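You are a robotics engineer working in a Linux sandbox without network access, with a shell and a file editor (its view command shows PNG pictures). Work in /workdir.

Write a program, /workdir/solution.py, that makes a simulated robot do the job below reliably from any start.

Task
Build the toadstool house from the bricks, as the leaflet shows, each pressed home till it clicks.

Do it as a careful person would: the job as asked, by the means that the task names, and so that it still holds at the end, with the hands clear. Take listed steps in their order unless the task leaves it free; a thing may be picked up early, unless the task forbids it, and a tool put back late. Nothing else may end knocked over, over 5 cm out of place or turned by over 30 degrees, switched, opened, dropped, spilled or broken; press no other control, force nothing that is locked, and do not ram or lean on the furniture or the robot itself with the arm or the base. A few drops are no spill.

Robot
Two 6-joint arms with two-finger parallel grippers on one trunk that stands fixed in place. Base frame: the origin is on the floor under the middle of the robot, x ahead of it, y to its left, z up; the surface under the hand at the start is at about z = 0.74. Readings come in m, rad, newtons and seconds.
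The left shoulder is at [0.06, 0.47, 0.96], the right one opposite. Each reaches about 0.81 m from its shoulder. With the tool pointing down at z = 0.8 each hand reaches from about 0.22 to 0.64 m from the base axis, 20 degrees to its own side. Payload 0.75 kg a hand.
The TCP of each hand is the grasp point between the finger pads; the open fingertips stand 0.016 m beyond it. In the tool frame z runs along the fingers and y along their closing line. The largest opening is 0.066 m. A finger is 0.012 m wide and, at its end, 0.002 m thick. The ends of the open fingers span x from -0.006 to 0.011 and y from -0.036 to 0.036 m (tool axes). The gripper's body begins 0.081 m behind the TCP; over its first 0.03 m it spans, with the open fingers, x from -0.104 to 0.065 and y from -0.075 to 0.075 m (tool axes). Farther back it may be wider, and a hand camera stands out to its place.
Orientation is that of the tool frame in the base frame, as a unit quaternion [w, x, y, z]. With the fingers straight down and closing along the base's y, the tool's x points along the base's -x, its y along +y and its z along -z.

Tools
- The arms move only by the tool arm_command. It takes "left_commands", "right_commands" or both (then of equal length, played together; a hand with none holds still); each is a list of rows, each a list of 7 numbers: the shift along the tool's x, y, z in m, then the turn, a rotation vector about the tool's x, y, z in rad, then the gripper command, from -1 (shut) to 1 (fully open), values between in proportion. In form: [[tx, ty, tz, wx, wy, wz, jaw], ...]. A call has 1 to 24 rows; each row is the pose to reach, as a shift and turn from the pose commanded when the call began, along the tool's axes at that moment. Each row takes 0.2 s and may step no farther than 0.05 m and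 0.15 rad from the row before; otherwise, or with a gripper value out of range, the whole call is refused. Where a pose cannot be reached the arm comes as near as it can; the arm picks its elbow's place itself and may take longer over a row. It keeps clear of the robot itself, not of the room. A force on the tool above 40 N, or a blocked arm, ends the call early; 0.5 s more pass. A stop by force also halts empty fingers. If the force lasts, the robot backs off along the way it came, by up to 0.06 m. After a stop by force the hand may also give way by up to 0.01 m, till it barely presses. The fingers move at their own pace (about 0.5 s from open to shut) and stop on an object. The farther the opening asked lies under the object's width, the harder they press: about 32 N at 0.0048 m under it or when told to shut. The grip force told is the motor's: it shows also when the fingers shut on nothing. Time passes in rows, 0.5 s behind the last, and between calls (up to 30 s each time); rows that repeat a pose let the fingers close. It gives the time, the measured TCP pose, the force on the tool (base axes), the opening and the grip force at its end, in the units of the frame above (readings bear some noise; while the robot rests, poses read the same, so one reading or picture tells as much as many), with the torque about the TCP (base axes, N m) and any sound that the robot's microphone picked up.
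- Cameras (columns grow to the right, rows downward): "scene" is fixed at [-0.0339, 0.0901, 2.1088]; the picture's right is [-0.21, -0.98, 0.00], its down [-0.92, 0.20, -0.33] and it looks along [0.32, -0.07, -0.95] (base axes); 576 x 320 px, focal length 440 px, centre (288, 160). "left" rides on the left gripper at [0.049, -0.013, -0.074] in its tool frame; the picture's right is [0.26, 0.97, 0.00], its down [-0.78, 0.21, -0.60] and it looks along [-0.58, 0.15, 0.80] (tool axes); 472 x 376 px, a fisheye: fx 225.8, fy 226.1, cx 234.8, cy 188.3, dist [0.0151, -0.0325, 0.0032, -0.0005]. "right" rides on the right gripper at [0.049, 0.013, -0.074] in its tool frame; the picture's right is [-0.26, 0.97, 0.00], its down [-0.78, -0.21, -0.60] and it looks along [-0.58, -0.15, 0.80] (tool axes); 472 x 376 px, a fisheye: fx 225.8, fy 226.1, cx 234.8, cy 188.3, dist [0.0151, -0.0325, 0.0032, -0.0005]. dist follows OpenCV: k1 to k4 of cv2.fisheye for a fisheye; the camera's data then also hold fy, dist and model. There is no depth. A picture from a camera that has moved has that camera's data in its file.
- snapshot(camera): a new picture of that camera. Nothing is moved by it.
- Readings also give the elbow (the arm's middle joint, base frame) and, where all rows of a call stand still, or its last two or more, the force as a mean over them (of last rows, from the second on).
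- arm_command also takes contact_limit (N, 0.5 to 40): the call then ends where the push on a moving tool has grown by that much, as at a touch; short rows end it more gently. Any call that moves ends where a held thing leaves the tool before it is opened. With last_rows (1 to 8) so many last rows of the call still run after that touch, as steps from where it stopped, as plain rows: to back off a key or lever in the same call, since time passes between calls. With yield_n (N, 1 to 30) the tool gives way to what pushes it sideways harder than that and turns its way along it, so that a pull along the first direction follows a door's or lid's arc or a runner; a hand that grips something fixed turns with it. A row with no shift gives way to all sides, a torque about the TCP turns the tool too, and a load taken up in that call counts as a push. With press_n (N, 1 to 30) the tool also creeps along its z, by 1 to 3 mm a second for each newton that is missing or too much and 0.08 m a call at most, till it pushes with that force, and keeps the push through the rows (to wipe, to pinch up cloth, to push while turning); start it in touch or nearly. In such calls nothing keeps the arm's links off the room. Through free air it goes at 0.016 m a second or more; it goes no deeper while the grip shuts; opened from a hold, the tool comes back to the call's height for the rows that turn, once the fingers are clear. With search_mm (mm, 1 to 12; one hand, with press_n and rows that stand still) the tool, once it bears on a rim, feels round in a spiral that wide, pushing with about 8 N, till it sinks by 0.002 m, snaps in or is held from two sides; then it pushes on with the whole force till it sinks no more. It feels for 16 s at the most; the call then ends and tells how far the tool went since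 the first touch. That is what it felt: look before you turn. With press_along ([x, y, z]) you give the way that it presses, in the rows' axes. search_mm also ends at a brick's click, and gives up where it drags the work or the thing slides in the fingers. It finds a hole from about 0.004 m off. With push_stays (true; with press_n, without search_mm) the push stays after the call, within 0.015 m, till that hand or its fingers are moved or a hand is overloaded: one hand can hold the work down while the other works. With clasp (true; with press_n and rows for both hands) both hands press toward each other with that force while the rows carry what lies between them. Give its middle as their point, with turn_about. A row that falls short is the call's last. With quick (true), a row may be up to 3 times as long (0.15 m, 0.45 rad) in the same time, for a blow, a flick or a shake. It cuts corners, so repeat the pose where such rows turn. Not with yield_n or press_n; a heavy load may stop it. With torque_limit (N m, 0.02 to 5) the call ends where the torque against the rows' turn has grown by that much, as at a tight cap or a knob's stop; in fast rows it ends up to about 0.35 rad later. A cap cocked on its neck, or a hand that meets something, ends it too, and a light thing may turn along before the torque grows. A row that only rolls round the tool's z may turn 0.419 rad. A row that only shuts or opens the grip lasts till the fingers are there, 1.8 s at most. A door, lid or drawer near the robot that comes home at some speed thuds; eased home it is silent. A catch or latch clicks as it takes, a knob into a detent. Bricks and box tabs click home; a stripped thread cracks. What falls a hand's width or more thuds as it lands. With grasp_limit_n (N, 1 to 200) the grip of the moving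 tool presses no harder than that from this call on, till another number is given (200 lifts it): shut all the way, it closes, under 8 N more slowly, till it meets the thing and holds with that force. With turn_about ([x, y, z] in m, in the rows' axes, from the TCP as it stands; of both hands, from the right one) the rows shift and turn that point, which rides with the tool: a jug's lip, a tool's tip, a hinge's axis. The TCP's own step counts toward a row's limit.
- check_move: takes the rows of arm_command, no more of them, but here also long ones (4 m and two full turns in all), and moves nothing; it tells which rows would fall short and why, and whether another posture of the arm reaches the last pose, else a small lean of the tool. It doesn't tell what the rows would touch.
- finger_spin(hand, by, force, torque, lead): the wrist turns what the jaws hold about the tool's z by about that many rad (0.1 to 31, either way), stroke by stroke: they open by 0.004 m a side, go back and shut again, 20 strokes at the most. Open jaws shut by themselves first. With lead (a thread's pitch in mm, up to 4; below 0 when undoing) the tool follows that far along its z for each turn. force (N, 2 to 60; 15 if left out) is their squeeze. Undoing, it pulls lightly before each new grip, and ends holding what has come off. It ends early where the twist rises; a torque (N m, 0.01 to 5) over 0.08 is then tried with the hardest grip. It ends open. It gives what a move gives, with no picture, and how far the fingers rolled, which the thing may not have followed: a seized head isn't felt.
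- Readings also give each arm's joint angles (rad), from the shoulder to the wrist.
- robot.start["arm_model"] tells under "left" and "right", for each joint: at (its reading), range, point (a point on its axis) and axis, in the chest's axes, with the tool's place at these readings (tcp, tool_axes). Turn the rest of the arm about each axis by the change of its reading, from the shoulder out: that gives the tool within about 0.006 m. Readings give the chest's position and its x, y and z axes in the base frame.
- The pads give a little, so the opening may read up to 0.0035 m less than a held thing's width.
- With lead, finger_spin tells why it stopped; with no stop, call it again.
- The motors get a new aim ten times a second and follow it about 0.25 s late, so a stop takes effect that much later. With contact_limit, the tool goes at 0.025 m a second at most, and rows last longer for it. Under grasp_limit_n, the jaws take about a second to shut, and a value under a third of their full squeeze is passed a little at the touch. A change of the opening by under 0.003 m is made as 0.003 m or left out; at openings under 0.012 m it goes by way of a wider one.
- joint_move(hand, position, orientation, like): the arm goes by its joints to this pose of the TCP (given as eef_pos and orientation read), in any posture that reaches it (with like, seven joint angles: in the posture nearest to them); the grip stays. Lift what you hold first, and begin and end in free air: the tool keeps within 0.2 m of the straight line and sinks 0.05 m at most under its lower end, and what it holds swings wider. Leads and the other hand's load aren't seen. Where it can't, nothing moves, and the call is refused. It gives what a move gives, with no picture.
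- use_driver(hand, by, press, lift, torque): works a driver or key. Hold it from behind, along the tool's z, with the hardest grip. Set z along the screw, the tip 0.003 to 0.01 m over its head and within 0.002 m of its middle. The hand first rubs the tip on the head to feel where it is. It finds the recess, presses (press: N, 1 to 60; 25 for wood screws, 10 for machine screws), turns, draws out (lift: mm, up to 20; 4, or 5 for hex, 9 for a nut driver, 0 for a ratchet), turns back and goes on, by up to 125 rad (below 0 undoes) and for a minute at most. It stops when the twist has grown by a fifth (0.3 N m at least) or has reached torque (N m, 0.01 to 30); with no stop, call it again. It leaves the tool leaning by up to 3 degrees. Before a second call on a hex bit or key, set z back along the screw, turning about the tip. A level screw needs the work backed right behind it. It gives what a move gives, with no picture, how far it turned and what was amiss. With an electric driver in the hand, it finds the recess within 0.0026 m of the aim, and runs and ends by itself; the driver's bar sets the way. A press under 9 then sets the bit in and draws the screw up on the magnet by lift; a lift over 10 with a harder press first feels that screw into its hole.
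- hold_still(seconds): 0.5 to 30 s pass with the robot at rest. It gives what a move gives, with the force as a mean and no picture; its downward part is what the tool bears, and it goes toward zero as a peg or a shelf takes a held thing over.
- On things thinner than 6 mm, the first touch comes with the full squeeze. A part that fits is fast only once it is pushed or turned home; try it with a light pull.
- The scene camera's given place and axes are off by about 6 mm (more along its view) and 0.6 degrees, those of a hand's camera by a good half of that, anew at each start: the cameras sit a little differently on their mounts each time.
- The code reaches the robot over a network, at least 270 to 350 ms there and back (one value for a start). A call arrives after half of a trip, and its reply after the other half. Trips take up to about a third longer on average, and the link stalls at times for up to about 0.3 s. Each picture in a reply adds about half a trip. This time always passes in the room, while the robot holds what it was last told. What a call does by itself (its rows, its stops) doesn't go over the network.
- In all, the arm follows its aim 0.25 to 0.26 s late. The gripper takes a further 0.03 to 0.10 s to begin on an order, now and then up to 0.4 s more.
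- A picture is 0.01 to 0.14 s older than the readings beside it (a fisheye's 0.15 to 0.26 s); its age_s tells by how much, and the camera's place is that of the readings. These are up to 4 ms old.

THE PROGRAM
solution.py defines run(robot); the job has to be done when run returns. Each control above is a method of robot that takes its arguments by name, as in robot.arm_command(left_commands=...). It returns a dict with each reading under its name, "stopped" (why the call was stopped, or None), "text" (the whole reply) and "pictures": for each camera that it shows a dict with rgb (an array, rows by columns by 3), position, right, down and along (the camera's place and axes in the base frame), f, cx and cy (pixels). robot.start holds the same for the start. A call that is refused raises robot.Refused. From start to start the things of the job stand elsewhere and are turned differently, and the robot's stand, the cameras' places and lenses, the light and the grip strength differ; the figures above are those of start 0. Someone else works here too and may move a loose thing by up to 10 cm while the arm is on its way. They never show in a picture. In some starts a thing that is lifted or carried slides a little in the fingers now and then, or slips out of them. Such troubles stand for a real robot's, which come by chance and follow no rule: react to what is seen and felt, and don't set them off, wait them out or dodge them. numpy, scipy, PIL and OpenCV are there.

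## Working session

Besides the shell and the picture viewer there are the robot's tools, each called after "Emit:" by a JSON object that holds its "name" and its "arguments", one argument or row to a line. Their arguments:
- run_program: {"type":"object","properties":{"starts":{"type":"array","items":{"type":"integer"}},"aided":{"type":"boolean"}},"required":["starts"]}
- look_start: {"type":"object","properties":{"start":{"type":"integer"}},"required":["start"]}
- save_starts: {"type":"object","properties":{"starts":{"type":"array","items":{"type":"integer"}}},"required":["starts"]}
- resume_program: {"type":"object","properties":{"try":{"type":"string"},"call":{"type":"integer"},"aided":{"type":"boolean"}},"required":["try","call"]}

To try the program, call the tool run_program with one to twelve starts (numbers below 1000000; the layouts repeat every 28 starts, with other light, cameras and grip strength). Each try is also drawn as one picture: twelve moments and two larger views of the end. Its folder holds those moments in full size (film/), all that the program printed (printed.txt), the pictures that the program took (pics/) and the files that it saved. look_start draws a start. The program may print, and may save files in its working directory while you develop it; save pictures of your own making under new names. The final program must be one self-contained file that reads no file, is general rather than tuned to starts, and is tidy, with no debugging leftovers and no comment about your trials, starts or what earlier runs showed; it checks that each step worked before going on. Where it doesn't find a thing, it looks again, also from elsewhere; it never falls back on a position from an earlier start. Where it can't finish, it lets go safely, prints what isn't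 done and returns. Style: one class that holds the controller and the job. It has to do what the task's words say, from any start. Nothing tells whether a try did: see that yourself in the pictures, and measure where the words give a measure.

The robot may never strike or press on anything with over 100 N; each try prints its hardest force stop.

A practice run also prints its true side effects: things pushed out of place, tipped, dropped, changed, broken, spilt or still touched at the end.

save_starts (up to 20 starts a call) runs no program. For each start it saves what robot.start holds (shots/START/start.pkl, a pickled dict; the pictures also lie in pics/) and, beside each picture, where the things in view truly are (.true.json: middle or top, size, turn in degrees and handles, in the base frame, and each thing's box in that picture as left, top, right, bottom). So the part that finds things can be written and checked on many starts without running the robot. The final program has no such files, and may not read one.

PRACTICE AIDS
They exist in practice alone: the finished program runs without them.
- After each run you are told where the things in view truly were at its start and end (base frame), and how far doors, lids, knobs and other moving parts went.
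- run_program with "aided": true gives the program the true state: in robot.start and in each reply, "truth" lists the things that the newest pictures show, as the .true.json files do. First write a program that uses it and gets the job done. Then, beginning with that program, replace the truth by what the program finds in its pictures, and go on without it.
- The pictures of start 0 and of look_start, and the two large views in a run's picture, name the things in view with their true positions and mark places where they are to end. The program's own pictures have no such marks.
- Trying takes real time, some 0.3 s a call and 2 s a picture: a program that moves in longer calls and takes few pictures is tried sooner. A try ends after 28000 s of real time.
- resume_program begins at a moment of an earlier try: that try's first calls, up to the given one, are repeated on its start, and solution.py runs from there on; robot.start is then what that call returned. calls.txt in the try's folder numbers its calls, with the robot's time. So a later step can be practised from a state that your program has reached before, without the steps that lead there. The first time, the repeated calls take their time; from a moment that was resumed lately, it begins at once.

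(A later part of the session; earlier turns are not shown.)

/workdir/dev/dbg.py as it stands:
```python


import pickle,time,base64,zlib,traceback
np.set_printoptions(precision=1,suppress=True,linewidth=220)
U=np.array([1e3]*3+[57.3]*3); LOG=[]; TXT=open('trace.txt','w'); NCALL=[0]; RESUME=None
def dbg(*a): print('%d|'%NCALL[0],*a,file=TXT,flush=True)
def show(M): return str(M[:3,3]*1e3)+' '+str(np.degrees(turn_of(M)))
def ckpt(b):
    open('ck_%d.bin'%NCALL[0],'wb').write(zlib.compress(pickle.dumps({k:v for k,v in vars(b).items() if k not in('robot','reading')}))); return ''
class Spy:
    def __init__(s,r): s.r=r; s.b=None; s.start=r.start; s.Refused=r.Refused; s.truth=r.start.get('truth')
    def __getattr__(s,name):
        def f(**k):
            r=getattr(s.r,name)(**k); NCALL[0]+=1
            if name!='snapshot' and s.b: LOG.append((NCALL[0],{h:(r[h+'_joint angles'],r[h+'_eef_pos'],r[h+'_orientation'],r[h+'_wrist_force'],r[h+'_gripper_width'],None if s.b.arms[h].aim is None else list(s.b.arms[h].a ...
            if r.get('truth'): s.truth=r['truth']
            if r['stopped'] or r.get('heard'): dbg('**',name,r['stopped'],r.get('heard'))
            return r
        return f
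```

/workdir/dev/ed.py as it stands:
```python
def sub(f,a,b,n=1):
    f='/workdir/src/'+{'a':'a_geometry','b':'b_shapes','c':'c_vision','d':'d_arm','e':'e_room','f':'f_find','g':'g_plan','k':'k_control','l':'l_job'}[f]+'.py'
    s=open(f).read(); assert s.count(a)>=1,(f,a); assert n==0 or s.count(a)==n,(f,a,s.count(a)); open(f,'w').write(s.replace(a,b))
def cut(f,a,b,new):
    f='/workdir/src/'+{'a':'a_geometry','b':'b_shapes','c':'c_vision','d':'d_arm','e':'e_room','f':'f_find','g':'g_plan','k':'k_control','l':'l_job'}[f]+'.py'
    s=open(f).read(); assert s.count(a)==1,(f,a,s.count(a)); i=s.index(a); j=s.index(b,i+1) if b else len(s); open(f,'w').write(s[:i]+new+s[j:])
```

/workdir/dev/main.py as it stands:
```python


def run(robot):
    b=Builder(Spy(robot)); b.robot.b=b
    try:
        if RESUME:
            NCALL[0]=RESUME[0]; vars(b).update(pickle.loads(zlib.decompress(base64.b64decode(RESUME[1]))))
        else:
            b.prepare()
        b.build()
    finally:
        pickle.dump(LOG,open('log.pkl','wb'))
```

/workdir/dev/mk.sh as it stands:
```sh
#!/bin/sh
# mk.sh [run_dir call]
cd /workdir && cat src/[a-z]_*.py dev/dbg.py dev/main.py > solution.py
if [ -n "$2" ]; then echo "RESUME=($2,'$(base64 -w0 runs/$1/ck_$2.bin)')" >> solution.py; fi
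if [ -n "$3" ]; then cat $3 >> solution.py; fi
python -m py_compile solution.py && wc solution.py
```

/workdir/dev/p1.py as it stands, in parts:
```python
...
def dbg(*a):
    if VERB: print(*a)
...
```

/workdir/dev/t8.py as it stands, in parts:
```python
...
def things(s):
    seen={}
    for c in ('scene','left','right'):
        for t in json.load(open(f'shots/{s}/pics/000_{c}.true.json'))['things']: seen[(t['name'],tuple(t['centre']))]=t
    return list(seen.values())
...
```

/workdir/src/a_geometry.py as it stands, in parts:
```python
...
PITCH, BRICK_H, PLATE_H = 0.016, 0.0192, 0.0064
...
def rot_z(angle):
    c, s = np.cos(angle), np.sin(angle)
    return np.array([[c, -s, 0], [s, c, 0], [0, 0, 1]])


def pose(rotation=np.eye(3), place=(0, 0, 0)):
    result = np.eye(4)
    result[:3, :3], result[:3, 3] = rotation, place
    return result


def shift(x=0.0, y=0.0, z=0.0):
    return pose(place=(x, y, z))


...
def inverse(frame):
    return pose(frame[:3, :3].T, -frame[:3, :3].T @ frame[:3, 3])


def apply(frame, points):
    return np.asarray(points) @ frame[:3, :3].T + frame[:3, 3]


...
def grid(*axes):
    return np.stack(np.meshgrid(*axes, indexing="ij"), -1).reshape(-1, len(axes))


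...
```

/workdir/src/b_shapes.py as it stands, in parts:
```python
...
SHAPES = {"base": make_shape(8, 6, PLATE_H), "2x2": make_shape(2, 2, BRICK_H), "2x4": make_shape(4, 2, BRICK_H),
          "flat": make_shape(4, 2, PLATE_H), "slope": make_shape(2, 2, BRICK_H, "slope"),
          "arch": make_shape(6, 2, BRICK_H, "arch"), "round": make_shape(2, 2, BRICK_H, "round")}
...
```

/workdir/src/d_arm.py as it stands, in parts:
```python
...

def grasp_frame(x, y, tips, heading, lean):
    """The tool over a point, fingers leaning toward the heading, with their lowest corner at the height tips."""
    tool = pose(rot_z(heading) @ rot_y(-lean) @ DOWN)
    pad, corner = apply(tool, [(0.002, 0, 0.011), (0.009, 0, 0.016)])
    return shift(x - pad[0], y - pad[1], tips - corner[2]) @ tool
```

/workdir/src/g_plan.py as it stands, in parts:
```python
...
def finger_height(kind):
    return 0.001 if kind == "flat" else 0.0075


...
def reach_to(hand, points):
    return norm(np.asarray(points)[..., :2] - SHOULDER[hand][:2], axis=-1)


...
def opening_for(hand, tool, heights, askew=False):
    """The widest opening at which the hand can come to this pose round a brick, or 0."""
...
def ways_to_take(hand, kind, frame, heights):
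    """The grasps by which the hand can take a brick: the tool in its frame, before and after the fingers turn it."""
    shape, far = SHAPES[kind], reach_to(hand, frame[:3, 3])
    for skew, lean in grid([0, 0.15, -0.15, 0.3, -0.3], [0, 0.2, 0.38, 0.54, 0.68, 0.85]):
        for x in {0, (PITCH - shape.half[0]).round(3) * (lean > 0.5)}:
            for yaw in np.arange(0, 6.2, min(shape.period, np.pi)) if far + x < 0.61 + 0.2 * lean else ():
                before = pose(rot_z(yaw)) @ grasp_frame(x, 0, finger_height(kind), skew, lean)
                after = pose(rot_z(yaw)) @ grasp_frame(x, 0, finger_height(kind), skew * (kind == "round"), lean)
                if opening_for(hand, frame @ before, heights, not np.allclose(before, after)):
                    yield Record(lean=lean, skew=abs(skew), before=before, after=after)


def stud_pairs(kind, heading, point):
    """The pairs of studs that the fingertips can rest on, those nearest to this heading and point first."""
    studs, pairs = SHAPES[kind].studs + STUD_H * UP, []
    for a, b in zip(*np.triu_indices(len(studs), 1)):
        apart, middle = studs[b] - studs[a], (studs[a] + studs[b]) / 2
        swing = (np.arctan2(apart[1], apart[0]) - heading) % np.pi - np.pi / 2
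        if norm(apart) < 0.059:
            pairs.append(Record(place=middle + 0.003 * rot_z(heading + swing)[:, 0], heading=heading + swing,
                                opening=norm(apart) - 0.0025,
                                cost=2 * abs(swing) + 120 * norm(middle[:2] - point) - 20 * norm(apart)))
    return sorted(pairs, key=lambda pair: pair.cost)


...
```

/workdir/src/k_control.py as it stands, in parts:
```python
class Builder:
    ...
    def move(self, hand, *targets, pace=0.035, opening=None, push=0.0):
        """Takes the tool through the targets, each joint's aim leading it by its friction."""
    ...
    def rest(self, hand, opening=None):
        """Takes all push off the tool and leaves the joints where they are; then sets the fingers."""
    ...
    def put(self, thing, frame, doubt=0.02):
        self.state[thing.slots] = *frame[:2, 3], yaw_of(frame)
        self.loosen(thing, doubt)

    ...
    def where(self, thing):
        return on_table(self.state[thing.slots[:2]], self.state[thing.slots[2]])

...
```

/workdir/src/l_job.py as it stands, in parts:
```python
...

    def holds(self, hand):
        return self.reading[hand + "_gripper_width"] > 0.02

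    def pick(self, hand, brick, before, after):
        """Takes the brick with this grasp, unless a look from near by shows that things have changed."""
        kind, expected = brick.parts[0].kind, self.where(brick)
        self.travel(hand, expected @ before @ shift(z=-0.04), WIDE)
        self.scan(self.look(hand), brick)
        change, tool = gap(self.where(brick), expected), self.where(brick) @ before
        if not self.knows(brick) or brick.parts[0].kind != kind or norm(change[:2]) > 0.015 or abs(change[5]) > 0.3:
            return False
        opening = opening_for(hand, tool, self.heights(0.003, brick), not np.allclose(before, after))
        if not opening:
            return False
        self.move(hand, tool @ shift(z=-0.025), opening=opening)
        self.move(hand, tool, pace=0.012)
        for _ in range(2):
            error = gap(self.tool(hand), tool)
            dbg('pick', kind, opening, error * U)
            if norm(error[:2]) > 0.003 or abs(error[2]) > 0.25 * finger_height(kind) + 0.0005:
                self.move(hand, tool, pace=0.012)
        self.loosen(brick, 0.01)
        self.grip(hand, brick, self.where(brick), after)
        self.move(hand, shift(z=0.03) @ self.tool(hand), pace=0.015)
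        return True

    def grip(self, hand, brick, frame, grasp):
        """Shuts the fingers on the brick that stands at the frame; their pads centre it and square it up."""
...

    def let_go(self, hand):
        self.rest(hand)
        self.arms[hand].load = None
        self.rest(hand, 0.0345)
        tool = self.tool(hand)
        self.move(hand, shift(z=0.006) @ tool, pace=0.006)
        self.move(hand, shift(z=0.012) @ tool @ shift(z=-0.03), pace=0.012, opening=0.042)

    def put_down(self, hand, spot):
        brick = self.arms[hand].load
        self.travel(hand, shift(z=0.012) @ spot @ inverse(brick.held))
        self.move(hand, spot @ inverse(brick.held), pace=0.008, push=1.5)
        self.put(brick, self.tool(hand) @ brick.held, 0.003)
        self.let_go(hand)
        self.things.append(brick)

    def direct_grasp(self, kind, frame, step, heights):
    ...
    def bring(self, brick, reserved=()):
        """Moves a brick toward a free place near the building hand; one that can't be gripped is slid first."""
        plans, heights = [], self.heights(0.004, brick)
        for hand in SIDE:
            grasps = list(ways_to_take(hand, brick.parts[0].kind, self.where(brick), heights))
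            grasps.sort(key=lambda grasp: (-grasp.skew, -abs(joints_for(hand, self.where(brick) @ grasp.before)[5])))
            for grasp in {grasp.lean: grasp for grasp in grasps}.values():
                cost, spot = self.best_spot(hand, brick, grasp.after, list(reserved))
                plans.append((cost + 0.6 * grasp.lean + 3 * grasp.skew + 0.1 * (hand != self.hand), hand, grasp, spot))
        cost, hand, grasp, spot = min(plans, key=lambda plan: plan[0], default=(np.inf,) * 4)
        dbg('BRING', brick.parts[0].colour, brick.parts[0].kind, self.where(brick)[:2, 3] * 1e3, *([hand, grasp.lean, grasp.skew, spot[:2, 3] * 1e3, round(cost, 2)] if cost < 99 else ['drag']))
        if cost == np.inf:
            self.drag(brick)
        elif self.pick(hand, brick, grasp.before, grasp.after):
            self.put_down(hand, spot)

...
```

```bash
cd /workdir; cat > /tmp/e2.py <<'E'
exec(open('/workdir/dev/ed.py').read())
cut('g','''            for yaw in np.arange(0, 6.2, min''','def stud_pairs','''            for quarter in range(0, 4, 1 + (shape.half[0] > PITCH)) if far + x < 0.61 + 0.2 * lean else ():
                tips = finger_height("flat" if kind == "slope" and quarter % 2 else kind)
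                before, after = (pose(rot_z(quarter * np.pi / 2)) @ grasp_frame(x, 0, tips, heading, lean)
                                 for heading in (skew, skew * (kind == "round")))
                if opening_for(hand, frame @ before, heights, not np.allclose(before, after)):
                    yield Record(lean=lean, before=before, after=after, risk=3 * abs(skew) + (tips < finger_height(kind)))


''')
sub('l','(-grasp.skew,','(-grasp.risk,')
sub('l','+ 3 * grasp.skew +','+ grasp.risk +')
sub('l','grasp.lean, grasp.skew,','grasp.lean, round(grasp.risk, 2),')
sub('l','0.25 * finger_height(kind) + 0.0005','0.25 * apply(before, TIP)[2] + 0.0005')
sub('d','''pad, corner = apply(tool, [(0.002, 0, 0.011), (0.009, 0, 0.016)])''','''pad, corner = apply(tool, [PAD, TIP])''')
sub('d','''def grasp_frame(''','''PAD, TIP = (0.002, 0, 0.011), (0.009, 0, 0.016)


def grasp_frame(''')
E
python /tmp/e2.py; export OMP_NUM_THREADS=1 OPENBLAS_NUM_THREADS=1; for s in 7 24 21 26 18; do python dev/p1.py $s | grep -v "STEP\| 0.0 0.0 \| 0.2 0.0 \| 0.38 0.0 " | cut -c1-140; done
```

```text
SITE left [463.  66. 740.] [  0.   0. -90.] [460. 120. 740.] [  -0.    -0.  -116.9] 15.3 False
BRING white 2x2 [ 642. -130.] right 0.54 0.0 [312.  64.] 0.62
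BRING red slope [616. -30.] drag
7 the red slope can't be reached left [460. 120.] r 0.53 relay/drag/slide [6, 0, 1] skew 0 0.05 t 2
SITE left [561.  38. 740.] [  0.   0. -90.] [560. 280. 740.] [ -0.   -0.  -96.5] 17.9 False
BRING white 2x2 [618. -68.] right 0.68 0.45 [360.  52.] 1.53
BRING yellow 2x2 [672. 158.] left 0.68 0.0 [360.  52.] 1.0
BRING white arch [420. -92.] left 0.54 0.0 [552. 136.] 1.42
BRING red 2x2 [736. 328.] left 0.54 0.45 [360.  52.] 1.44
BRING red 2x4 [396. -80.] left 0.54 0.9 [420. 232.] 1.84
BRING white 2x2 [ 586. -306.] right 0.68 0.0 [384. 136.] 1.23
BRING red slope [ 711. -135.] right 0.85 1.9 [360.  52.] 3.14
24 ok left [560. 280.] r 0.53 relay/drag/slide [13, 0, 1] skew 4 0.24 t 17
SITE left [624. 112. 740.] [  -0.   -0. -138.] [540. 240. 740.] [  -0.    -0.  -144.3] 15.8 False
BRING red slope [511. 310.] left 0.2 1.0 [432. 352.] 1.16
21 ok left [540. 240.] r 0.53 relay/drag/slide [11, 0, 1] skew 0 0.15 t 3
SITE left [435.  72. 740.] [  -0.   -0. -151.] [435.  72. 740.] [  -0.   -0. -151.] 11.9 True
BRING red flat [694. 277.] drag
DRAG left [694. 277.] [573.9 227.3] 0.4375213793661258
BRING white 2x2 [575. -23.] left 0.68 0.0 [432. 232.] 0.61
26 ok left [435.  72.] r 0.55 relay/drag/slide [10, 1, 0] skew 0 0.00 t 3
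SITE right [ 629. -137.  740.] [  0.   0. -86.] [ 480. -140.  740.] [  0.    0.  -66.2] 21.8 False
BRING white 2x2 [532.  13.] right 0.54 0.0 [ 588. -200.] 1.62
BRING red 2x4 [601.  24.] right 0.85 0.9 [ 624. -188.] 3.69
BRING red slope [420. -56.] right 0.2 1.0 [372. -32.] 1.15
BRING red flat [630. 134.] left 0.54 0.45 [372. -32.] 1.03
18 ok right [ 480. -140.] r 0.53 relay/drag/slide [19, 0, 1] skew 2 0.15 t 11
```

```bash
cd /workdir; cat > /tmp/e3.py <<'E'
exec(open('/workdir/dev/ed.py').read())
cut('g','''    shape, far = SHAPES[kind], reach_to(hand, frame''','''                tips = finger_height("flat"''','''    shape, far = SHAPES[kind], reach_to(hand, frame[:3, 3])
    square = shape.half[0] < PITCH
    for skew, lean in grid([0, 0.15, -0.15, 0.3, -0.3] + square * [0.5, -0.5], [0, 0.2, 0.38, 0.54, 0.68, 0.85]):
        for x in {0, (PITCH - shape.half[0]).round(3) * (lean > 0.5)}:
            for quarter in range(0, 4, 1 if square else 2) if far + x < 0.61 + 0.2 * lean else ():
''')
sub('l','''        self.grip(hand, brick, self.where(brick), after)
''','''        self.grip(hand, brick, self.where(brick), after)
        dbg('gripped', self.width(hand) * 1e3)
        if self.width(hand) > 2 * PITCH + 0.0015:
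            brick.held = inverse(self.tool(hand)) @ self.where(brick)
''')
sub('l','''    def holds(self, hand):
        return self.reading[hand + "_gripper_width"] > 0.02
''','''    def width(self, hand):
        return self.reading[hand + "_gripper_width"]

    def holds(self, hand):
        return self.width(hand) > 0.02
''')
cut('l','    def let_go','    def put_down','''    def let_go(self, hand):
        """Opens just enough to rise past the bricks beside this one, then wider."""
        opening = max(0.0345, self.width(hand) + 0.003)
        self.rest(hand)
        self.arms[hand].load = None
        self.rest(hand, opening)
        tool = self.tool(hand)
        self.move(hand, shift(z=0.006) @ tool, pace=0.006)
        self.move(hand, shift(z=0.012) @ tool @ shift(z=-0.03), pace=0.012, opening=opening + 0.0075)

''')
sub('l','''        self.put(brick, self.tool(hand) @ brick.held, 0.003)
        self.let_go(hand)
        self.things.append(brick)
''','''        self.put(brick, self.tool(hand) @ brick.held, 0.003)
        self.things.append(brick)
        self.let_go(hand)
''')
E
python /tmp/e3.py; export OMP_NUM_THREADS=1 OPENBLAS_NUM_THREADS=1; for s in 7 24 26 18 10; do python dev/p1.py $s | grep -v "STEP\| 0.0 0.0 \| 0.2 0.0 \| 0.38 0.0 " | cut -c1-140; done; grep -n "def put_down" -A8 src/l_job.py
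```

```text
SITE left [463.  66. 740.] [  0.   0. -90.] [460. 120. 740.] [  -0.    -0.  -116.9] 15.3 False
SITE left [561.  38. 740.] [  0.   0. -90.] [560. 280. 740.] [ -0.   -0.  -96.5] 17.9 False
SITE left [435.  72. 740.] [  -0.   -0. -151.] [435.  72. 740.] [  -0.   -0. -151.] 11.9 True
SITE right [ 629. -137.  740.] [  0.   0. -86.] [ 480. -140.  740.] [  0.    0.  -66.2] 21.8 False
SITE left [397. 103. 740.] [0. 0. 3.] [397. 103. 740.] [  -0.   -0. -177.] 12.2 True
126:    def put_down(self, hand, spot):
127-        brick = self.arms[hand].load
128-        self.travel(hand, shift(z=0.012) @ spot @ inverse(brick.held))
129-        self.move(hand, spot @ inverse(brick.held), pace=0.008, push=1.5)
130-        self.put(brick, self.tool(hand) @ brick.held, 0.003)
131-        self.things.append(brick)
132-        self.let_go(hand)
133-
134-    def direct_grasp(self, kind, frame, step, heights):Traceback (most recent call last):
  File "/workdir/dev/p1.py", line 31, in <module>
    if any(step is x for x in b.steps_left()): dbg('STEP',step.colour,step.kind); b.add_brick(step)
                                                                                  ~~~~~~~~~~~^^^^^^
  File "/tmp/all_4773.py", line 1566, in add_brick
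    self.site_house()
    ~~~~~~~~~~~~~~~^^
  File "/tmp/all_4773.py", line 1398, in site_house
    self.bring(brick, reserved + house_solids(self.site, STEPS))
    ~~~~~~~~~~^^^^^^^^^^^^^^^^^^^^^^^^^^^^^^^^^^^^^^^^^^^^^^^^^^
  File "/tmp/all_4773.py", line 1288, in bring
    grasps = list(ways_to_take(hand, brick.parts[0].kind, self.where(brick), heights))
  File "/tmp/all_4773.py", line 680, in ways_to_take
    for skew, lean in grid([0, 0.15, -0.15, 0.3, -0.3] + square * [0.5, -0.5], [0, 0.2, 0.38, 0.54, 0.68, 0.85]):
                                                         ~~~~~~~^~~~~~~~~~~~~
TypeError: can't multiply sequence by non-int of type 'numpy.bool'
Traceback (most recent call last):
  File "/workdir/dev/p1.py", line 31, in <module>
    if any(step is x for x in b.steps_left()): dbg('STEP',step.colour,step.kind); b.add_brick(step)
                                                                                  ~~~~~~~~~~~^^^^^^
  File "/tmp/all_4777.py", line 1566, in add_brick
    self.site_house()
    ~~~~~~~~~~~~~~~^^
  File "/tmp/all_4777.py", line 1398, in site_house
    self.bring(brick, reserved + house_solids(self.site, STEPS))
    ~~~~~~~~~~^^^^^^^^^^^^^^^^^^^^^^^^^^^^^^^^^^^^^^^^^^^^^^^^^^
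  File "/tmp/all_4777.py", line 1288, in bring
    grasps = list(ways_to_take(hand, brick.parts[0].kind, self.where(brick), heights))
  File "/tmp/all_4777.py", line 680, in ways_to_take
    for skew, lean in grid([0, 0.15, -0.15, 0.3, -0.3] + square * [0.5, -0.5], [0, 0.2, 0.38, 0.54, 0.68, 0.85]):
                                                         ~~~~~~~^~~~~~~~~~~~~
TypeError: can't multiply sequence by non-int of type 'numpy.bool'
Traceback (most recent call last):
  File "/workdir/dev/p1.py", line 31, in <module>
    if any(step is x for x in b.steps_left()): dbg('STEP',step.colour,step.kind); b.add_brick(step)
                                                                                  ~~~~~~~~~~~^^^^^^
  File "/tmp/all_4781.py", line 1574, in add_brick
    trapped = [other for other in self.bricks() if other is not brick and not any(
                                                                              ~~~^
  File "/tmp/all_4781.py", line 1575, in <genexpr>
    any(ways_to_take(hand, other.parts[0].kind, self.where(other), grown)) for hand in SIDE)]
    ~~~^^^^^^^^^^^^^^^^^^^^^^^^^^^^^^^^^^^^^^^^^^^^^^^^^^^^^^^^^^^^^^^^^^^
  File "/tmp/all_4781.py", line 680, in ways_to_take
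    for skew, lean in grid([0, 0.15, -0.15, 0.3, -0.3] + square * [0.5, -0.5], [0, 0.2, 0.38, 0.54, 0.68, 0.85]):
                                                         ~~~~~~~^~~~~~~~~~~~~
TypeError: can't multiply sequence by non-int of type 'numpy.bool'
Traceback (most recent call last):
  File "/workdir/dev/p1.py", line 31, in <module>
    if any(step is x for x in b.steps_left()): dbg('STEP',step.colour,step.kind); b.add_brick(step)
                                                                                  ~~~~~~~~~~~^^^^^^
  File "/tmp/all_4785.py", line 1566, in add_brick
    self.site_house()
    ~~~~~~~~~~~~~~~^^
  File "/tmp/all_4785.py", line 1398, in site_house
    self.bring(brick, reserved + house_solids(self.site, STEPS))
    ~~~~~~~~~~^^^^^^^^^^^^^^^^^^^^^^^^^^^^^^^^^^^^^^^^^^^^^^^^^^
  File "/tmp/all_4785.py", line 1288, in bring
    grasps = list(ways_to_take(hand, brick.parts[0].kind, self.where(brick), heights))
  File "/tmp/all_4785.py", line 680, in ways_to_take
    for skew, lean in grid([0, 0.15, -0.15, 0.3, -0.3] + square * [0.5, -0.5], [0, 0.2, 0.38, 0.54, 0.68, 0.85]):
                                                         ~~~~~~~^~~~~~~~~~~~~
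TypeError: can't multiply sequence by non-int of type 'numpy.bool'
Traceback (most recent call last):
  File "/workdir/dev/p1.py", line 31, in <module>
    if any(step is x for x in b.steps_left()): dbg('STEP',step.colour,step.kind); b.add_brick(step)
                                                                                  ~~~~~~~~~~~^^^^^^
  File "/tmp/all_4789.py", line 1574, in add_brick
    trapped = [other for other in self.bricks() if other is not brick and not any(
                                                                              ~~~^
  File "/tmp/all_4789.py", line 1575, in <genexpr>
    any(ways_to_take(hand, other.parts[0].kind, self.where(other), grown)) for hand in SIDE)]
    ~~~^^^^^^^^^^^^^^^^^^^^^^^^^^^^^^^^^^^^^^^^^^^^^^^^^^^^^^^^^^^^^^^^^^^
  File "/tmp/all_4789.py", line 680, in ways_to_take
    for skew, lean in grid([0, 0.15, -0.15, 0.3, -0.3] + square * [0.5, -0.5], [0, 0.2, 0.38, 0.54, 0.68, 0.85]):
                                                         ~~~~~~~^~~~~~~~~~~~~
TypeError: can't multiply sequence by non-int of type 'numpy.bool'
```

```bash
cd /workdir; cat > /tmp/e3.py <<'E'
exec(open('/workdir/dev/ed.py').read())
sub('g','''    square = shape.half[0] < PITCH
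    for skew, lean in grid([0, 0.15, -0.15, 0.3, -0.3] + square * [0.5, -0.5], [0,''','''    square = shape.half[0] < PITCH
    for skew, lean in grid([0, 0.15, -0.15, 0.3, -0.3, 0.5, -0.5][:7 if square else 5], [0,''')
sub('l','''        self.things.append(brick)
        self.let_go(hand)
''','''        self.let_go(hand)
        self.things.append(brick)
''')
E
python /tmp/e3.py; export OMP_NUM_THREADS=1 OPENBLAS_NUM_THREADS=1; for s in 7 24 18 10; do python dev/p1.py $s 2>&1 | grep -v "STEP\| 0.0 0.0 \| 0.2 0.0 \| 0.38 0.0 " | cut -c1-140 | tail -12; done; dev/mk.sh
```

```text
SITE left [463.  66. 740.] [  0.   0. -90.] [460. 120. 740.] [  -0.    -0.  -116.9] 15.3 False
BRING white 2x2 [ 642. -130.] right 0.54 0.0 [312.  64.] 0.62
BRING red slope [616. -30.] right 0.68 1.5 [312. 100.] 2.18
7 ok left [460. 120.] r 0.53 relay/drag/slide [10, 0, 1] skew 1 0.05 t 3
SITE left [561.  38. 740.] [  0.   0. -90.] [560. 280. 740.] [ -0.   -0.  -96.5] 17.9 False
BRING white 2x2 [618. -68.] right 0.68 0.45 [360.  52.] 1.53
BRING yellow 2x2 [672. 158.] left 0.68 0.0 [360.  52.] 1.0
BRING white arch [420. -92.] left 0.54 0.0 [552. 136.] 1.42
BRING red 2x2 [736. 328.] left 0.85 1.5 [360.  52.] 2.72
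BRING red slope [ 711. -135.] right 0.85 1.9 [360.  52.] 3.14
24 ok left [560. 280.] r 0.53 relay/drag/slide [12, 0, 1] skew 3 0.24 t 10
SITE right [ 629. -137.  740.] [  0.   0. -86.] [ 480. -140.  740.] [  0.    0.  -66.2] 21.8 False
BRING white 2x2 [532.  13.] right 0.54 0.0 [ 588. -200.] 1.62
BRING red 2x4 [601.  24.] right 0.85 0.9 [ 624. -188.] 3.69
BRING red slope [420. -56.] right 0.2 1.0 [372. -32.] 1.15
BRING red flat [630. 134.] left 0.54 0.45 [372. -32.] 1.03
18 ok right [ 480. -140.] r 0.53 relay/drag/slide [19, 0, 1] skew 2 0.15 t 12
SITE left [397. 103. 740.] [0. 0. 3.] [397. 103. 740.] [  -0.   -0. -177.] 12.2 True
BRING red 2x4 [531.  -6.] left 0.38 0.45 [288.  -8.] 0.8
BRING blue round [556.6  87.2] left 0.2 0.9 [516. 196.] 1.08
10 ok left [397. 103.] r 0.50 relay/drag/slide [10, 0, 0] skew 1 0.00 t 3
 1674 10819 91532 solution.py
```

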